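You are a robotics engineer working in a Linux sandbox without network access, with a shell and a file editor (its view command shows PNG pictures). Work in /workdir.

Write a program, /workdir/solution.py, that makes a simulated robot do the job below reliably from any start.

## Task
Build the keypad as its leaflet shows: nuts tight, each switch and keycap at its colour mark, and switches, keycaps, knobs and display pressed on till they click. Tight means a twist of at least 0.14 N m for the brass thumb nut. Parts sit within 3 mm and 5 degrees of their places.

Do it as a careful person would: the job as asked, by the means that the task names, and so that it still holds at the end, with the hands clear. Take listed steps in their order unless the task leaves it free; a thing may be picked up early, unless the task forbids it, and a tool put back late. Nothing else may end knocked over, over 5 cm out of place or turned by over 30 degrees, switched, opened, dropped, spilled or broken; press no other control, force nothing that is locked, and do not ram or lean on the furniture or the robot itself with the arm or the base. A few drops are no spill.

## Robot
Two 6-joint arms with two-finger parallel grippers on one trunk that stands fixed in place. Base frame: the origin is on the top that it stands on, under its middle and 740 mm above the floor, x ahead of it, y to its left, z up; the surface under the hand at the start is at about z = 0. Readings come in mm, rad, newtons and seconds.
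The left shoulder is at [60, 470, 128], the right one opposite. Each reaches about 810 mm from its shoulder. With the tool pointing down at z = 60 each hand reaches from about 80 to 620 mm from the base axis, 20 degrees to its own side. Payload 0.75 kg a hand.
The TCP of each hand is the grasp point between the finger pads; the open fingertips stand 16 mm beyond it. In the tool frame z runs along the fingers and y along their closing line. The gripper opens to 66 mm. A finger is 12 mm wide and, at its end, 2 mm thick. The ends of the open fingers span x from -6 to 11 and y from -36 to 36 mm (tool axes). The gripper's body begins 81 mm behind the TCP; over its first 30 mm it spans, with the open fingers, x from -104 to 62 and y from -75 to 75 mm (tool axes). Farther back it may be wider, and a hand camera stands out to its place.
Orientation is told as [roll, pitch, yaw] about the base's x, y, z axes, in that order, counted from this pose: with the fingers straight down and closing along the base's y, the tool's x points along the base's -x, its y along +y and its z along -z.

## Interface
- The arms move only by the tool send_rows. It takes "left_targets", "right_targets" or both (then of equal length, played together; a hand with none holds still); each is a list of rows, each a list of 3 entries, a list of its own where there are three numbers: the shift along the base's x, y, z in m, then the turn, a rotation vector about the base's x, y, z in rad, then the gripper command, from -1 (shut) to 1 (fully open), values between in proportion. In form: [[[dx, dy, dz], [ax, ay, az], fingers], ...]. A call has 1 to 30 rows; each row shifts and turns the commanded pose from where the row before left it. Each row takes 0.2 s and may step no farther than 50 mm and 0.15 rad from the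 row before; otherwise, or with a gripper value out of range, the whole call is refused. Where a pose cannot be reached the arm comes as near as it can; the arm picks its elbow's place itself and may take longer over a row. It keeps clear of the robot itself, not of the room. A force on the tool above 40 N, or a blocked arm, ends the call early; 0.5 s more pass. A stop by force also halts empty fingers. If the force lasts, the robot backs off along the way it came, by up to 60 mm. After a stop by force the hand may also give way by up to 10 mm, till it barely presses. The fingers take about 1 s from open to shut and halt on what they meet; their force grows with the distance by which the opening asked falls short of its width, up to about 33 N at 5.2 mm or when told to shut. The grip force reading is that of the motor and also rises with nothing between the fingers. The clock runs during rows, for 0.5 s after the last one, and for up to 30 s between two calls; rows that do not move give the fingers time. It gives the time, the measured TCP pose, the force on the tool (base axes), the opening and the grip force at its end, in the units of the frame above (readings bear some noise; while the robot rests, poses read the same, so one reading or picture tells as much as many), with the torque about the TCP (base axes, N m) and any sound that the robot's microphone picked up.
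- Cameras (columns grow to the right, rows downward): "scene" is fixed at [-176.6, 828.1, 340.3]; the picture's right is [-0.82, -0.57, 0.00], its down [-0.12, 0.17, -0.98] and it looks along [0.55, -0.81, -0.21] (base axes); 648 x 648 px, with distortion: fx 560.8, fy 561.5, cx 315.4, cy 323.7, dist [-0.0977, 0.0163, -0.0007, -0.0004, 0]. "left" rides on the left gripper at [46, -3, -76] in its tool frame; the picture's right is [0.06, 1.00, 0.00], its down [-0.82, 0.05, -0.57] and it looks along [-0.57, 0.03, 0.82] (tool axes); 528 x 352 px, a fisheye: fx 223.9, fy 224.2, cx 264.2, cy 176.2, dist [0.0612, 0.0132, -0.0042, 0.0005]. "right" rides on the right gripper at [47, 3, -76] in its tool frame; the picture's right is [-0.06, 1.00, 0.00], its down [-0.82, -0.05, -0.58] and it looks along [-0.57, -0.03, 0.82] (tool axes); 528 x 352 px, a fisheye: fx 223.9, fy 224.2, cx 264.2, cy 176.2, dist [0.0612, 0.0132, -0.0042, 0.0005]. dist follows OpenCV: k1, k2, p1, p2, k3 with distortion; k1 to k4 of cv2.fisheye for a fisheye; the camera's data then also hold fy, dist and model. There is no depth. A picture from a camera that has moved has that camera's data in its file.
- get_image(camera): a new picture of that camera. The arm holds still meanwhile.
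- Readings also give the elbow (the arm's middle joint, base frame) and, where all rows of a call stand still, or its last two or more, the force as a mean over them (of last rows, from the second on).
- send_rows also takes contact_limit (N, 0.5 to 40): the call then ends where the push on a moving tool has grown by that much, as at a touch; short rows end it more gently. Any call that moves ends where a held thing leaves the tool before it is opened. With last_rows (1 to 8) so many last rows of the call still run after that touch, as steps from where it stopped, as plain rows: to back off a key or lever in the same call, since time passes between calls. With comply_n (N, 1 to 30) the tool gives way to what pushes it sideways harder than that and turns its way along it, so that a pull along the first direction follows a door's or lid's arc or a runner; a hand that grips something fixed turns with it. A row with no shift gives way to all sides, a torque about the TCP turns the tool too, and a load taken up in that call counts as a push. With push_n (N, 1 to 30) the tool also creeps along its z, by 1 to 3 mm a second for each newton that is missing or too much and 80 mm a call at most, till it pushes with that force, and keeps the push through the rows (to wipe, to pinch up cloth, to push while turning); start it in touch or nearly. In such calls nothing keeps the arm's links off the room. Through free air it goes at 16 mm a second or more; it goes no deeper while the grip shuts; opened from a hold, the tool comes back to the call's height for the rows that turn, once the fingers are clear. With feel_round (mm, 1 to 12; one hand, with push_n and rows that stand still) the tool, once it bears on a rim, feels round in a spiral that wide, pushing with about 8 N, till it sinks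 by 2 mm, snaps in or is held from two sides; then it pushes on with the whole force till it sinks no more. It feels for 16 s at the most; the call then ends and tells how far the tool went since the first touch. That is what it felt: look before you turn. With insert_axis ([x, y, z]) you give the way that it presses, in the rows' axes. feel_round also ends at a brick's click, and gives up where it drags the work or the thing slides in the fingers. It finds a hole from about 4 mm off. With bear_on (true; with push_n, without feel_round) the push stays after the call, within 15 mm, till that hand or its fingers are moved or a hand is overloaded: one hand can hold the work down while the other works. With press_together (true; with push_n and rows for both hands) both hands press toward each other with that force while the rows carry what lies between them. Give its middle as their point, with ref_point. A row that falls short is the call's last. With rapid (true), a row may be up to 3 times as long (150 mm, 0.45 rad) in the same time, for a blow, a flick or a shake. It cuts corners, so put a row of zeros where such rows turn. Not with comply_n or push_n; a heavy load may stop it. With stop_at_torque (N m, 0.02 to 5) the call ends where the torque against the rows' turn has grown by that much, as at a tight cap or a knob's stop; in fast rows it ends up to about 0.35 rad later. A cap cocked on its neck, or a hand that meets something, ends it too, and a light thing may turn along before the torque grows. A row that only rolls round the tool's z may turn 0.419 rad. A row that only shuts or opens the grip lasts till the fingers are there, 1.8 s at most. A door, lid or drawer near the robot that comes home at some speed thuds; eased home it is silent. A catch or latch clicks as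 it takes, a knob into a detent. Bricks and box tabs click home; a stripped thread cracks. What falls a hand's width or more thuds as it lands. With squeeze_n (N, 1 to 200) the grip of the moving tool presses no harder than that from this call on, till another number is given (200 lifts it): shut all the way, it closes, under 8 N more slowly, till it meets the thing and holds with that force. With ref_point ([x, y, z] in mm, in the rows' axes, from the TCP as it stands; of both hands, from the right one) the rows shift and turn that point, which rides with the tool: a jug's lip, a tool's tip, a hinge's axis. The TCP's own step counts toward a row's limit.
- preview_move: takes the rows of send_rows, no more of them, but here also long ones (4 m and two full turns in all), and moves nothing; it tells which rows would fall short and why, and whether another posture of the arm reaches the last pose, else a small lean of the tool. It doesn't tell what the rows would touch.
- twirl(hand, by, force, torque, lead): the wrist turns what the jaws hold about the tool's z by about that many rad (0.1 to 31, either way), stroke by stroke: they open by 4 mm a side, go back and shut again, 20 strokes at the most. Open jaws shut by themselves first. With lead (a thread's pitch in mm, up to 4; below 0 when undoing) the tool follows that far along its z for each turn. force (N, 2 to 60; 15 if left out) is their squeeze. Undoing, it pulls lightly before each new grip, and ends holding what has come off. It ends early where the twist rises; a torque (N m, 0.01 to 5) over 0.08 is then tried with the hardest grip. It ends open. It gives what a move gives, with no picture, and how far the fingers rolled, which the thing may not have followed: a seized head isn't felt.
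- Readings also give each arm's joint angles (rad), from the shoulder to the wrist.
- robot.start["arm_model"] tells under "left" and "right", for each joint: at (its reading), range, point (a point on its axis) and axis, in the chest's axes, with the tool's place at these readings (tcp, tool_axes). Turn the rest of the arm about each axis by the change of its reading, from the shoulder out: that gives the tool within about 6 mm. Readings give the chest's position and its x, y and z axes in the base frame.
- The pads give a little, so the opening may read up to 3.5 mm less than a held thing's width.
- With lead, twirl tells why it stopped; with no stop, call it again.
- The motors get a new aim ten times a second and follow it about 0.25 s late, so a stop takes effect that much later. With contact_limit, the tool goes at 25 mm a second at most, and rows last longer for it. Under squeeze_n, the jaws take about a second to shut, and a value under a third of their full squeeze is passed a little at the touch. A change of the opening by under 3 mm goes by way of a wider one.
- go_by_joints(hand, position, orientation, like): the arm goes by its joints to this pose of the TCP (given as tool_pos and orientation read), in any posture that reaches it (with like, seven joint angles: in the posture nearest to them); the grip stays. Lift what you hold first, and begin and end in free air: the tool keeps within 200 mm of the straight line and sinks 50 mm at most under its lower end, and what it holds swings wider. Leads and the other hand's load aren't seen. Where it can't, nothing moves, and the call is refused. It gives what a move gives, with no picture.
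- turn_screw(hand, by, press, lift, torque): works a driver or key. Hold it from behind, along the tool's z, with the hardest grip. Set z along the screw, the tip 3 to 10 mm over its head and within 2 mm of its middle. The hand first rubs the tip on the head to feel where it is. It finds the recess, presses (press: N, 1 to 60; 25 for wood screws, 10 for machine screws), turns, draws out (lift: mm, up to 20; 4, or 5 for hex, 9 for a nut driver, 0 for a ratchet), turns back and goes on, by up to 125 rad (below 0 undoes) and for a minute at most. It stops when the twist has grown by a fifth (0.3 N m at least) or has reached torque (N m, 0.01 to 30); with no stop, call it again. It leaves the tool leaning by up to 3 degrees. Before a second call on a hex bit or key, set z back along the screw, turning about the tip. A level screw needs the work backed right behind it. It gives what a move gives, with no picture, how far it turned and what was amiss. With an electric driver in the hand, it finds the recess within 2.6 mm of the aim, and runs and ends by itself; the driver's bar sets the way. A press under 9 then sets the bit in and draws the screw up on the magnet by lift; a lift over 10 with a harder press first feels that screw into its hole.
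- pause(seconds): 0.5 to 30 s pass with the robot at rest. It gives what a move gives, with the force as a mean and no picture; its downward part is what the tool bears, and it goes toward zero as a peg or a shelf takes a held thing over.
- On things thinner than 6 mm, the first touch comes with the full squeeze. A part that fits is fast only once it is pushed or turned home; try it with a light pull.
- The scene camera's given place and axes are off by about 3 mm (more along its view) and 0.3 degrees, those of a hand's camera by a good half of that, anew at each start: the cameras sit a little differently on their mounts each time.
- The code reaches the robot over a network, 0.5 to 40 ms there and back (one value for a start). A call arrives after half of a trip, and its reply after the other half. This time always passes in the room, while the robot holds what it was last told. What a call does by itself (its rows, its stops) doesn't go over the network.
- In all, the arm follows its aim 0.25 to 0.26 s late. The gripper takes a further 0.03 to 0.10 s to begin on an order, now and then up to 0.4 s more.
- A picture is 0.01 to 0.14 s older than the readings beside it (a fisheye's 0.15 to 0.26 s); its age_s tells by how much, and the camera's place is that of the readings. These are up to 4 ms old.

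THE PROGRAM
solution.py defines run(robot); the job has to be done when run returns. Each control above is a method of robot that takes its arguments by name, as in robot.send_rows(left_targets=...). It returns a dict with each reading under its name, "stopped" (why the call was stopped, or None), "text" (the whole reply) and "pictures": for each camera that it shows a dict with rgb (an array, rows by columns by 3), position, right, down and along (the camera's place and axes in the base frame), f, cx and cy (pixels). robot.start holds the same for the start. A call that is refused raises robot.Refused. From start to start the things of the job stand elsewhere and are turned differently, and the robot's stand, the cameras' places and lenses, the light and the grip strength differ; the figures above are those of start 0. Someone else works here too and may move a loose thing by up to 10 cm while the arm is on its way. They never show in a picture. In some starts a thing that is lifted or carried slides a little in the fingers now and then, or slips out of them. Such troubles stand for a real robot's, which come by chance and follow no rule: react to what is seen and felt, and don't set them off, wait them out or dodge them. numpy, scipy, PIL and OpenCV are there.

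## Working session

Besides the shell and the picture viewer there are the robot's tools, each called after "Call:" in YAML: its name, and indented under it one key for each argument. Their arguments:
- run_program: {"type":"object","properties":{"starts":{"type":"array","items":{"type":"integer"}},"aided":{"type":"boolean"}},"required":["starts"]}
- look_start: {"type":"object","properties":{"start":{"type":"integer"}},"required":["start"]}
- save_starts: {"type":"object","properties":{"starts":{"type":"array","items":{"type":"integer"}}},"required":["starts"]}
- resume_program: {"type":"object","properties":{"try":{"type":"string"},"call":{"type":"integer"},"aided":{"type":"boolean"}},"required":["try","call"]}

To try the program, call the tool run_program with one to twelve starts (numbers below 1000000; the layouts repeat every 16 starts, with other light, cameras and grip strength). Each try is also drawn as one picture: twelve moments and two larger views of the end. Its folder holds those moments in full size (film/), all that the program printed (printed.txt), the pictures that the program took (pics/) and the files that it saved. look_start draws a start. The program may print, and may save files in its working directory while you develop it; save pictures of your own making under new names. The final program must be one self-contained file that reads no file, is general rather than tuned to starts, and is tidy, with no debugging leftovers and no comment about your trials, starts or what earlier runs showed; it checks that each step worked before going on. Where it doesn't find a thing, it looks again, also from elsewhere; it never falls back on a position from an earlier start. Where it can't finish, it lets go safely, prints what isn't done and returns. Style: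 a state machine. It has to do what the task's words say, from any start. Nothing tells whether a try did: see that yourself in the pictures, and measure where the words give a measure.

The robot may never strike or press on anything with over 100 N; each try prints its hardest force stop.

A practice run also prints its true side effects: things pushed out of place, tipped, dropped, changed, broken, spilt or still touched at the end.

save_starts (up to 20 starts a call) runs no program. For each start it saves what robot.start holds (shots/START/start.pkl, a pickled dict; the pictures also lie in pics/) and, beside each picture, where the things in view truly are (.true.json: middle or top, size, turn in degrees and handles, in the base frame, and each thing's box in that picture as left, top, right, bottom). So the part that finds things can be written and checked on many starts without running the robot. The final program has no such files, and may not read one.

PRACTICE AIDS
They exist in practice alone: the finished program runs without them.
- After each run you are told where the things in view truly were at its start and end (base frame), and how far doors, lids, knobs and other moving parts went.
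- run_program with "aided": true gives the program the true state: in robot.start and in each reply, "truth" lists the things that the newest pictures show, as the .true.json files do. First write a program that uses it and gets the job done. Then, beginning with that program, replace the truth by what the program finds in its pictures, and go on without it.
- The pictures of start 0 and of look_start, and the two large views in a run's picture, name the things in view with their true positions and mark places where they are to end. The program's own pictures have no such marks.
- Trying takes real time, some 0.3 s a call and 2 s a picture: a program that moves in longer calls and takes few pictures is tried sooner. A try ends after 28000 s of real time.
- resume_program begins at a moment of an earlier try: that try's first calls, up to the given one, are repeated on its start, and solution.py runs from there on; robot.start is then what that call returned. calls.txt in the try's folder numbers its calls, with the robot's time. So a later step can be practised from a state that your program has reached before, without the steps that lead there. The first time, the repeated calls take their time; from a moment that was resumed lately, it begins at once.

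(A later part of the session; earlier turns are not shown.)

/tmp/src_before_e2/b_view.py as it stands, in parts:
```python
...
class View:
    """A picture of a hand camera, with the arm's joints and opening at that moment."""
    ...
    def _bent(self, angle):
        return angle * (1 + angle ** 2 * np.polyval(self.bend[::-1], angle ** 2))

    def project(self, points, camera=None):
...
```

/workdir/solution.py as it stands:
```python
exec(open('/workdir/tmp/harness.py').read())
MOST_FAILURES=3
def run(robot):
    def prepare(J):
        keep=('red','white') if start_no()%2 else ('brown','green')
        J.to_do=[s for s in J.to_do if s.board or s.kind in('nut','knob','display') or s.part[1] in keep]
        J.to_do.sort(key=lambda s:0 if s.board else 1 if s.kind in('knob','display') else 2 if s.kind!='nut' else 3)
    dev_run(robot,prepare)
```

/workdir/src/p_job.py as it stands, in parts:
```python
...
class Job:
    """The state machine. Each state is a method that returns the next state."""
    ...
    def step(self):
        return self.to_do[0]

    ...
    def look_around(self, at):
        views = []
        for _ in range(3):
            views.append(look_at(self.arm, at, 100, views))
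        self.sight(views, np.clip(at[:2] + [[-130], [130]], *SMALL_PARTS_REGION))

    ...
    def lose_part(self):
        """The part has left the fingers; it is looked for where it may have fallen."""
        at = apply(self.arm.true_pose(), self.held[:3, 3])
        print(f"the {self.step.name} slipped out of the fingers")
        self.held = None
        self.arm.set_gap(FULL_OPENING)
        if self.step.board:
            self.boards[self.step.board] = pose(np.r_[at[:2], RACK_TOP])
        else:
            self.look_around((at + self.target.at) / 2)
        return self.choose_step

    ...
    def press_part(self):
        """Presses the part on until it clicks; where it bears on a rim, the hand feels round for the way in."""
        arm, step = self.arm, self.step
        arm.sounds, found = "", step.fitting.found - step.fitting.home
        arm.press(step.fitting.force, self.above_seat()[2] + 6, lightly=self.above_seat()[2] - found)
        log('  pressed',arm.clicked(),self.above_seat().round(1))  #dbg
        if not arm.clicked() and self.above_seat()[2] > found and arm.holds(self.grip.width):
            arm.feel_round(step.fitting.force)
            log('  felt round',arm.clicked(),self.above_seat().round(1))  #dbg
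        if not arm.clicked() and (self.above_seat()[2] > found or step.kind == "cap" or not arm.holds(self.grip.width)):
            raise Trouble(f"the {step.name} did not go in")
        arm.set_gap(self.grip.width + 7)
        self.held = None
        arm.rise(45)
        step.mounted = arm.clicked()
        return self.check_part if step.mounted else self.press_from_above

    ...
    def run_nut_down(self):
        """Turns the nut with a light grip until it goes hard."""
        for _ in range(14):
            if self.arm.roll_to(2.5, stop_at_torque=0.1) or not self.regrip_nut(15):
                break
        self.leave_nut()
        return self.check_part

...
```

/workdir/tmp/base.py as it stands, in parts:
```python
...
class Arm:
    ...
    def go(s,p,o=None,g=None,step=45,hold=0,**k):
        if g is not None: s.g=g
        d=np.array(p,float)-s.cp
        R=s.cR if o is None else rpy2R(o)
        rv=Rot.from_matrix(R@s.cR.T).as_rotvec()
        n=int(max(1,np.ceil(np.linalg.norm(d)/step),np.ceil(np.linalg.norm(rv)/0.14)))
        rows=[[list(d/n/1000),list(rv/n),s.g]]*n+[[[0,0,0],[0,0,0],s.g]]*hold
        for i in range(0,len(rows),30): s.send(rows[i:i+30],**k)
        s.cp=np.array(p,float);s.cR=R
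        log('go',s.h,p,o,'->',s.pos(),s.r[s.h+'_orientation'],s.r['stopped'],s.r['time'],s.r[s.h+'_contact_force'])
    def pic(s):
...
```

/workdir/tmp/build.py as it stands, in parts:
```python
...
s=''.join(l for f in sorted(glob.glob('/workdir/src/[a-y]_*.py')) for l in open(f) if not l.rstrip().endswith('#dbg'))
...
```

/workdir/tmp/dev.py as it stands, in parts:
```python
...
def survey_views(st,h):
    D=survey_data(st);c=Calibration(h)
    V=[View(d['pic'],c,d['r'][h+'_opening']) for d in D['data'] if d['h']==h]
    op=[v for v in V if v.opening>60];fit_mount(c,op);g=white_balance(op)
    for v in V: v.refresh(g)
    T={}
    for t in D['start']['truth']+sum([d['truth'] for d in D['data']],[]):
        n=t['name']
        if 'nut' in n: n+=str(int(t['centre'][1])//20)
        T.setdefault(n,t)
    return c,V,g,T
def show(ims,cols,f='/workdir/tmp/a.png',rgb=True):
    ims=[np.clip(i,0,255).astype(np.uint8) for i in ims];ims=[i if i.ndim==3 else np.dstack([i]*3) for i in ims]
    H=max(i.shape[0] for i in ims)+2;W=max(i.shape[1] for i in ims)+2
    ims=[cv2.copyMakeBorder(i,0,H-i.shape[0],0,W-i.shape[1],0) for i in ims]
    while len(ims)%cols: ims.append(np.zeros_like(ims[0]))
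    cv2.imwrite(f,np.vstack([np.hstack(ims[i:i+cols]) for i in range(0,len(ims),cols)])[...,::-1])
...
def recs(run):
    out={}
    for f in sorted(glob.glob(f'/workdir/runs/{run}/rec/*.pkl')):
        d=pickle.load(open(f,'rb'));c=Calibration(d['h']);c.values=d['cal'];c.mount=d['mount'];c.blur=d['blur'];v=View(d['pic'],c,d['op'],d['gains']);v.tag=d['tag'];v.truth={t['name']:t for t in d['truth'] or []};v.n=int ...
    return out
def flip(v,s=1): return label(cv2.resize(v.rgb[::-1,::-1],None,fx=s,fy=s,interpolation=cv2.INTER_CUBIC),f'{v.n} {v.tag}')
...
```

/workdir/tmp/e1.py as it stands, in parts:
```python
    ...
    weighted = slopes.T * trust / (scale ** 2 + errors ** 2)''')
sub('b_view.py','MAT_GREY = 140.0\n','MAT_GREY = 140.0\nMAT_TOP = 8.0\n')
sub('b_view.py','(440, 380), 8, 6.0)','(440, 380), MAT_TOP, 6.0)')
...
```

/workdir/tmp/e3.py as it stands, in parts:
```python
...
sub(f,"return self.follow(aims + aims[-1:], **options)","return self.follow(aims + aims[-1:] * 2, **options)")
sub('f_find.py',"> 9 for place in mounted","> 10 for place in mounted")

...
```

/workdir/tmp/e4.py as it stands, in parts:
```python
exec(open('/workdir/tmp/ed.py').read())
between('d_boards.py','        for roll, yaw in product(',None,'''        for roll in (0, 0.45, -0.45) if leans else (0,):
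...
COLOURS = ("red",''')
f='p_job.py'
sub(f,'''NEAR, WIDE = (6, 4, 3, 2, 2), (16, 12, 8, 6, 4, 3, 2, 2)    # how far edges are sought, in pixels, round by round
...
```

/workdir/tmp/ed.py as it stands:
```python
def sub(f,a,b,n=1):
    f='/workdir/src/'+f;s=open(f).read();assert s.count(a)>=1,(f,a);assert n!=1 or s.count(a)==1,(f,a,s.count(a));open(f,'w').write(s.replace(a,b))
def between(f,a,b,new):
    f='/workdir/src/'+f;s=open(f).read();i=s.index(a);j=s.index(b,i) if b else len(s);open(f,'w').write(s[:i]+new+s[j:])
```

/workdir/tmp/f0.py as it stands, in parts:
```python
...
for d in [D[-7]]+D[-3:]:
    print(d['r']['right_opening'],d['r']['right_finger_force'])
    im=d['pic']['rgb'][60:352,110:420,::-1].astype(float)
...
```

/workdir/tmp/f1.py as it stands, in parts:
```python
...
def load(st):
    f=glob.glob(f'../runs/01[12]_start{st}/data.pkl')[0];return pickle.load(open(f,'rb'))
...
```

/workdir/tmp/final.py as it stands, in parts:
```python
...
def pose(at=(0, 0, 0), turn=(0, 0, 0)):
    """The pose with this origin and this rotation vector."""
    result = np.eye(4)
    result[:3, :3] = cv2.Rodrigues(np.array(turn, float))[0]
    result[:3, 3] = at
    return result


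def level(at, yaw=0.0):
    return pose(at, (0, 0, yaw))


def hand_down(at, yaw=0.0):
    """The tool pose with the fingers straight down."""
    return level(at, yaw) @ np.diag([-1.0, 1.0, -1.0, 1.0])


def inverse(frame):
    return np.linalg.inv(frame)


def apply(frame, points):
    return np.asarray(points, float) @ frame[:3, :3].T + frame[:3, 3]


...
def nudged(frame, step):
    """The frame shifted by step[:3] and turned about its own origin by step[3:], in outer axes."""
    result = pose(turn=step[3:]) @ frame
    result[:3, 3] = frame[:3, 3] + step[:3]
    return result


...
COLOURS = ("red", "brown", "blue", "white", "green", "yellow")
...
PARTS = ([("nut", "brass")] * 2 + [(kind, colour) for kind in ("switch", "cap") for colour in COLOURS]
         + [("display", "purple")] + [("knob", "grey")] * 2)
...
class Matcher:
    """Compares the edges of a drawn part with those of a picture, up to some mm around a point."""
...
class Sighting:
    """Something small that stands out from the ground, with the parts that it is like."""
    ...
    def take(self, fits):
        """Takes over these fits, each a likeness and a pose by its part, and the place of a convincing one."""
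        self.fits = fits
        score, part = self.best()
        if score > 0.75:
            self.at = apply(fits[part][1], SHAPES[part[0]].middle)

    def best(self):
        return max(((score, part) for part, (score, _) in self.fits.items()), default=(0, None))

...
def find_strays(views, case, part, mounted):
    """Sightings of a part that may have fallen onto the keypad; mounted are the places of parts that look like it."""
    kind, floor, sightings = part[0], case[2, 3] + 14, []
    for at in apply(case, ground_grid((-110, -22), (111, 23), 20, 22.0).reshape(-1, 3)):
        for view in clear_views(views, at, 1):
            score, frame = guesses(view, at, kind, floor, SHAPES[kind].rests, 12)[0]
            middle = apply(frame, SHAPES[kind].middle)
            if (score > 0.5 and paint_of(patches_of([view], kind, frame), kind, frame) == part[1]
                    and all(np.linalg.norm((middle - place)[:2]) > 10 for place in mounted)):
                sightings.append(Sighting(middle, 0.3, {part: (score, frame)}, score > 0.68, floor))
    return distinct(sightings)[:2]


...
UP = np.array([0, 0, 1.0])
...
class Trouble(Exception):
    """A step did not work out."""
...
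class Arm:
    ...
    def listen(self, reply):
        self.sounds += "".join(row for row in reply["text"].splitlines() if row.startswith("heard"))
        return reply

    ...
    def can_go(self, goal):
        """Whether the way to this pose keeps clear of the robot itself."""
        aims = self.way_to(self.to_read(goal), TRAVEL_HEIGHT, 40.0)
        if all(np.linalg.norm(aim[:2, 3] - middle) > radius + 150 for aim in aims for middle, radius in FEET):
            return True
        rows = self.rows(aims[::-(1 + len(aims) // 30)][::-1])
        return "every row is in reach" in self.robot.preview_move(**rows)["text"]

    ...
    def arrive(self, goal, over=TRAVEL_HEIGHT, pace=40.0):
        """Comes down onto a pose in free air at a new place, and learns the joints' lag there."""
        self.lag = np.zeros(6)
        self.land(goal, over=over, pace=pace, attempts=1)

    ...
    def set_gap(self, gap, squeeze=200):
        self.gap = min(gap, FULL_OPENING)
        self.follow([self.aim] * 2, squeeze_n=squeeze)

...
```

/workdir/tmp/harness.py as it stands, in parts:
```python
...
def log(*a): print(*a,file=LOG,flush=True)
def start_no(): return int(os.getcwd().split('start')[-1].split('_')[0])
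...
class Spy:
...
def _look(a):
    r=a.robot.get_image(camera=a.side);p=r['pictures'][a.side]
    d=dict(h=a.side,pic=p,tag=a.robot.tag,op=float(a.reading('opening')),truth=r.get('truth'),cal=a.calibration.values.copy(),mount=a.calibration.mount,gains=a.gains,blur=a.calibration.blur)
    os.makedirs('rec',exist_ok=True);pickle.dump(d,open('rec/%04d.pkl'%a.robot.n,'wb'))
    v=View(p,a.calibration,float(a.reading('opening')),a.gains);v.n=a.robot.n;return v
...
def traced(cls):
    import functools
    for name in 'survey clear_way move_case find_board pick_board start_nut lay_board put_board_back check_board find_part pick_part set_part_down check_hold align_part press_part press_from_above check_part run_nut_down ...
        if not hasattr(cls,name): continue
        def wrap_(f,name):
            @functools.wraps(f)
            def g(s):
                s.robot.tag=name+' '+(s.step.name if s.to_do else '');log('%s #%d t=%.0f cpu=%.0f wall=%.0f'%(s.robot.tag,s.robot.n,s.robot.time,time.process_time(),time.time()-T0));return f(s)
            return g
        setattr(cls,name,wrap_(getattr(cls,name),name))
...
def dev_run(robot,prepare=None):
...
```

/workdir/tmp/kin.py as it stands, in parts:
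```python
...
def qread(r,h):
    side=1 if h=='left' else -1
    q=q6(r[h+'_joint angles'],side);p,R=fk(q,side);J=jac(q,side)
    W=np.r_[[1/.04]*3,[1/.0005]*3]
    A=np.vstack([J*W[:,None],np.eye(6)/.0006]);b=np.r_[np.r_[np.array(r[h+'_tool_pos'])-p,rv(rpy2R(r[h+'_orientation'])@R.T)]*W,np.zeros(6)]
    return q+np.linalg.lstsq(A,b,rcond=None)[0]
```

```bash
cd /workdir; python3 - <<'EOF'
exec(open('/workdir/tmp/ed.py').read())
sub('b_view.py','''        return angle * (1 + angle ** 2 * np.polyval(self.bend[::-1], angle ** 2))
''','''        (k1, k2, k3, k4), square = self.bend, angle * angle
        return angle * (1 + square * (k1 + square * (k2 + square * (k3 + square * k4))))
''')
sub('b_view.py','square = self.bend','power = self.bend');sub('b_view.py','(1 + square * (k1 + square * (k2 + square * (k3 + square * k4))))','(1 + power * (k1 + power * (k2 + power * (k3 + power * k4))))')
EOF
cat > tmp/mock.py <<'EOF'
# smoke test of the state machine with a kinematic fake robot; perception runs but its results are overridden
import os;os.makedirs('/tmp/mock_start1',exist_ok=True);os.chdir('/tmp/mock_start1')
exec(open('/workdir/tmp/harness.py').read())
import random;random.seed(int(sys.argv[1]) if len(sys.argv)>1 else 0)
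REC=[pickle.load(open(f,'rb')) for f in sorted(glob.glob('/workdir/runs/027_start13/rec/*.pkl'))[:28]]
class Fake:
    class Refused(Exception): pass
    def __init__(s):
        s.p={'left':hand_down((395,471,212)),'right':hand_down((327,-300,220))};s.g={'left':66,'right':66};s.t=0;s.k=0;s.f=0;s.start=s.rep()
    def rep(s,text='',stopped=None):
        r=dict(time=s.t,text=text,stopped=stopped)
        for h,P in s.p.items():
            r.update({h+'_tool_pos':P[:3,3],h+'_orientation':Rotation.from_matrix((P@hand_down((0,0,0)))[:3,:3]).as_euler('xyz'),h+'_opening':s.g[h],h+'_finger_force':0,h+'_contact_force':[0,0,s.f],h+'_torque':[0,0,random.choice([0,.05,.3])],h+'_joint angles':[0]*7})
        return r
    def send_rows(s,left_targets=None,right_targets=None,**k):
        h='left' if left_targets else 'right';R=left_targets or right_targets;assert len(R)<=30;stopped=None;text=''
        for d,a,g in R:
            assert np.linalg.norm(d)<=.0501,d;assert np.linalg.norm(a)<=.42,a
            s.p[h]=nudged(s.p[h],np.r_[np.array(d)*1000,a]);s.g[h]=(g+1)*33;s.t+=.2
        s.t+=.5;st=J.robot.tag.split()[0] if J.robot.tag else ''
        if s.g[h]==0 and J.to_do: s.g[h]=4.2 if st=='move_case' else 19 if 'nut' in J.robot.tag else J.grip.width-1 if J.grip else 0
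        if st.startswith('press') and random.random()<.15: text='heard: snap'
        if k.get('stop_at_torque') and random.random()<.3 or k.get('feel_round'): stopped='x'
        if J.held is not None and random.random()<.01: stopped='the held thing left the tool';s.g[h]=0
        return s.rep(text,stopped)
    def go_by_joints(s,hand,position,orientation,like):
        P=hand_down(position);P[:3,:3]=Rotation.from_euler('xyz',orientation).as_matrix()@P[:3,:3];s.p[hand]=P;return s.rep()
    def preview_move(s,**k): return dict(text='every row is in reach')
    def get_image(s,camera):
        if s.k<28: p=REC[s.k]['pic']
        else:
            C=s.p[camera]@MOUNTS[camera];p=dict(REC[20]['pic'],position=C[:3,3],right=C[:3,0],down=C[:3,1],along=C[:3,2])
        s.k+=1;return dict(text='',pictures={camera:p})
def _look(a):
    v=View(a.listen(a.robot.get_image(camera=a.side))['pictures'][a.side],a.calibration,66.,a.gains);v.n=a.robot.n;return v
Arm.look=_look
F=Fake();J=None
def late(): return F.k>28
_fo=follow_outlines
def follow_outlines(v,b,f,sp,r=(3,)):
    if not late(): return _fo(v,b,f,sp,r)
    _fo(v,b,f,sp,(2,));return f,np.array([.9,.9 if random.random()>.1 else .1])
_sb=search_board
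search_board=lambda v,b,fl,reg: _sb(v,b,fl,reg) if not late() else (1,J.boards.get(b,J.case))
_fs=fit_shape
def fit_shape(p,part,f,sp,m=(1,),prior=None):
    if not late(): return _fs(p,part,f,sp,m)
    _fs(p,part,f,sp,(0,));return f
_m=Matcher.match
Matcher.match=lambda s,f:_m(s,f) if not late() else (.9 if random.random()>.1 else .2,f)
_insp=Sighting.inspect
def insp(s,look,part):
    old=s.fits;_insp(s,look,part);s.take({part:(.9,old[part][1] if part in old else level(np.r_[s.at[:2],8]))})
Sighting.inspect=insp
_fd=Arm.feel_down
Arm.feel_down=lambda s,d,force=3:_fd(s,d*.55) or True
_find=find_sightings
find_sightings=lambda v,fp,reg:_find(v,fp,reg) if not late() else [Sighting(np.array([300,-200,14.]),.5,{J.step.part:(.9,level((300,-200,8)))})]
J=Job(Spy(F));keep=('red',)
J.to_do=[s for s in J.to_do if s.board or s.kind in('nut','knob','display') or s.part[1] in keep]
J.run();log('END',F.t)
EOF
time python3 tmp/mock.py 1 2>&1 | tail -30; grep -c . /tmp/mock_start1/log.txt; grep -A12 Traceback /tmp/mock_start1/log.txt | head -40; cut -d' ' -f1 /tmp/mock_start1/log.txt | sort | uniq -c | tr '\n' ' '
```

```text
trouble in tighten_nut: the nut is not tight yet
trouble in pick_part: the fingers missed the red switch
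trouble in pick_part: the red switch has moved
trouble in pick_part: the fingers missed the red switch
trouble in pick_part: the fingers missed the red switch
trouble in pick_part: the fingers missed the red switch
trouble in pick_part: the fingers missed the red switch
trouble in pick_part: the fingers missed the red switch
trouble in pick_part: the fingers missed the red switch
trouble in pick_part: the fingers missed the red switch
trouble in pick_part: the fingers missed the red switch
trouble in pick_part: the fingers missed the purple display
trouble in pick_part: the fingers missed the purple display
trouble in pick_part: the fingers missed the purple display
trouble in pick_part: the fingers missed the purple display
trouble in pick_part: the fingers missed the purple display
trouble in pick_part: the fingers missed the purple display
trouble in pick_part: the fingers missed the purple display
trouble in pick_part: the fingers missed the purple display
trouble in pick_part: the purple display has moved
trouble in pick_part: the fingers missed the purple display
not done: red switch, red cap, purple display
413
    273        7 DONE       1 END      21 TROUBLE       4 align_part       3 check_board       4 check_hold       5 check_part       1 clear_way       3 find_board      24 find_part       1 finish       3 lay_board       1 move_case       3 pick_board      24 pick_part       1 press_from_above       2 press_part      21 recover       2 run_nut_down       2 start_nut       1 survey       3 take_nut_anew       3 tighten_nut 
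real	1m51.240s
user	1m54.443s
sys	0m1.721s
```

```bash
cd /workdir; sed -i "s/else J.grip.width-1 if J.grip else 0/else (J.grip.width-1 if J.step.board else J.step.shape.size[0 if J.step.kind=='display' else 1]-1) if J.grip else 0/; s/random.random()<.01: stopped/random.random()<.04: stopped/; s/random.random()<.15: text/random.random()<.04: text/" tmp/mock.py; (python3 tmp/mock.py 2 2>&1 | tail -3; grep -A12 Traceback /tmp/mock_start1/log.txt | head -40; cut -d' ' -f1 /tmp/mock_start1/log.txt | sort | uniq -c | tr '\n' ' '; grep TROUBLE /tmp/mock_start1/log.txt | sort | uniq -c)
```

```text
trouble in press_part: the grey knob did not go in
trouble in take_back: the grey knob is not home
the keypad is built
    347       10 DONE       1 END      23 TROUBLE      23 align_part       3 check_board      25 check_hold       7 check_part       1 clear_way       3 find_board      17 find_part       1 finish       4 lay_board       1 move_case       3 pick_board      17 pick_part       7 press_from_above      19 press_part      23 recover       2 run_nut_down       4 set_part_down       2 start_nut       1 survey       4 take_back       2 take_nut_anew       2 tighten_nut       2 TROUBLE the brass nut has moved 
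      2 TROUBLE the grey knob did not go in 
      1 TROUBLE the grey knob has moved 
      3 TROUBLE the grey knob is not home 
      1 TROUBLE the left arm was stopped on its way: the held thing left the tool 
      2 TROUBLE the purple display did not go in 
      1 TROUBLE the purple display is not home 
      5 TROUBLE the red cap did not go in 
      1 TROUBLE the red switch did not go in 
      5 TROUBLE the right arm was stopped on its way: the held thing left the tool 
```

```bash
cd /workdir; cat > tmp/t3.py <<'EOF'
exec(open('/workdir/tmp/dev.py').read())
R=recs('027_start15');V=[v for n,v in R.items() if 851<=n<=875 and v.tool[2,3]>100];print([(v.n,v.tag) for v in V])
case=level((327.5,-15.8,15.5),np.radians(-32.4))
for part in (('display','purple'),('cap','red'),('knob','grey'),('switch','white'),('nut','brass'),('switch','green')):
    t=time.process_time();S=find_strays(V[:3],case,part,apply(case,[CIRCUIT.seat+(*a,0) for a in ENCODERS]))
    print(part,[(apply(inverse(case),s.at).round(),round(s.best()[0],2)) for s in S],'%.1f'%(time.process_time()-t))
show([flip(v) for v in V[:4]],2)
EOF
python3 tmp/t3.py
```

```text
[(853, 'align_part brass nut'), (855, 'align_part brass nut'), (863, 'align_part brass nut'), (865, 'align_part brass nut'), (873, 'align_part brass nut'), (875, 'align_part brass nut')]
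('display', 'purple') [(array([ 0., 14., 18.]), 1.03), (array([-18., -30.,  23.]), 0.62)] 10.3
('cap', 'red') [(array([-51., -14.,  19.]), 1.06)] 8.7
('knob', 'grey') [(array([-97.,  -9.,  25.]), 0.69)] 6.0
('switch', 'white') [(array([ 11., -15.,  21.]), 0.6)] 13.8
('nut', 'brass') [(array([-27., -25.,  25.]), 0.56)] 6.4
('switch', 'green') [] 14.2
```

View /workdir/tmp/a.png

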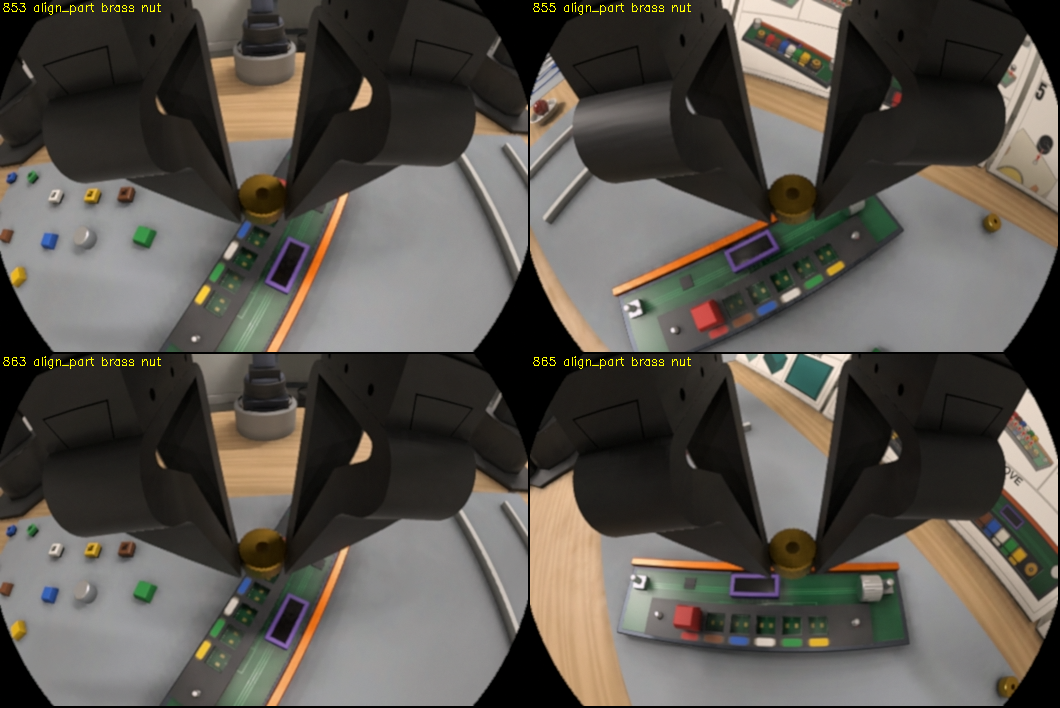

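```bash
cd /workdir; python3 - <<'EOF'
exec(open('/workdir/tmp/ed.py').read())
sub('f_find.py','if (score > 0.5 and paint_of','if (score > 0.6 and paint_of');sub('f_find.py','score > 0.68, floor))','score > 0.78, floor))')
sub('p_job.py','self.look_around((at + self.target.at) / 2)','self.look_around(at * (1, 1, 0) + 15 * UP)')
EOF
cat > solution.py <<'EOF'
exec(open('/workdir/tmp/harness.py').read())
MOST_FAILURES=4;CAP=1330
def run(robot):
    S={}
    choose,align_,mp=Job.choose_step,Job.align_part,Job.mounting_pose
    def choose_step(J):
        if J.surveyed and not S:
            rate=lambda p:max(s.fits.get(p,(0,))[0] for s in J.sightings)
            A=min(COLOURS,key=lambda c:rate(('switch',c)));B=min([c for c in COLOURS if c!=A],key=lambda c:rate(('cap',c)))
            of=lambda *p:[s for s in J.to_do if not s.board and s.part[:len(p)]==p]
            k=start_no()%2;k2=start_no()//2%2
            J.to_do=J.to_do[:3]+[of('knob')[k]]+of('switch',A)+of('cap',A)+[of('nut')[k2]]+of('switch',B)+[of('knob')[1-k]]+of('cap',B)+of('display')+[of('nut')[1-k2]]
            S.update(A=A,B=B);log('order',A,B,[(p,round(rate(p),2)) for p in PARTS if rate(p)<.8])
        if J.robot.time>CAP: J.left_undone+=J.to_do;J.to_do=[]
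        return choose(J)
    def align_part(J):
        if start_no()%4==1 and J.step.part==('cap',S['A']) and not J.step.failures:
            J.arm.arrive(pose((0,0,0))@J.mounting_pose(20)@pose((-22,10,0)),over=75);J.arm.set_gap(30);J.arm.set_gap(0);raise Trouble('injected drop')
        return align_(J)
    def mounting_pose(J,h):
        F=mp(J,h)
        return pose((1.6,1.2,0))@F if J.step.part==('switch',S['B']) and not J.step.failures else F
    Job.choose_step,Job.align_part,Job.mounting_pose=choose_step,align_part,mounting_pose
    dev_run(robot)
EOF
python3 tmp/build.py | grep -v "unused local"
```

```text
unused globals []
unused methods [] unused attributes []
unknown attributes ['SPREADS']
2345 lines; over 125: [517, 631, 1520, 1532, 1540, 1618, 1640, 1869]
```

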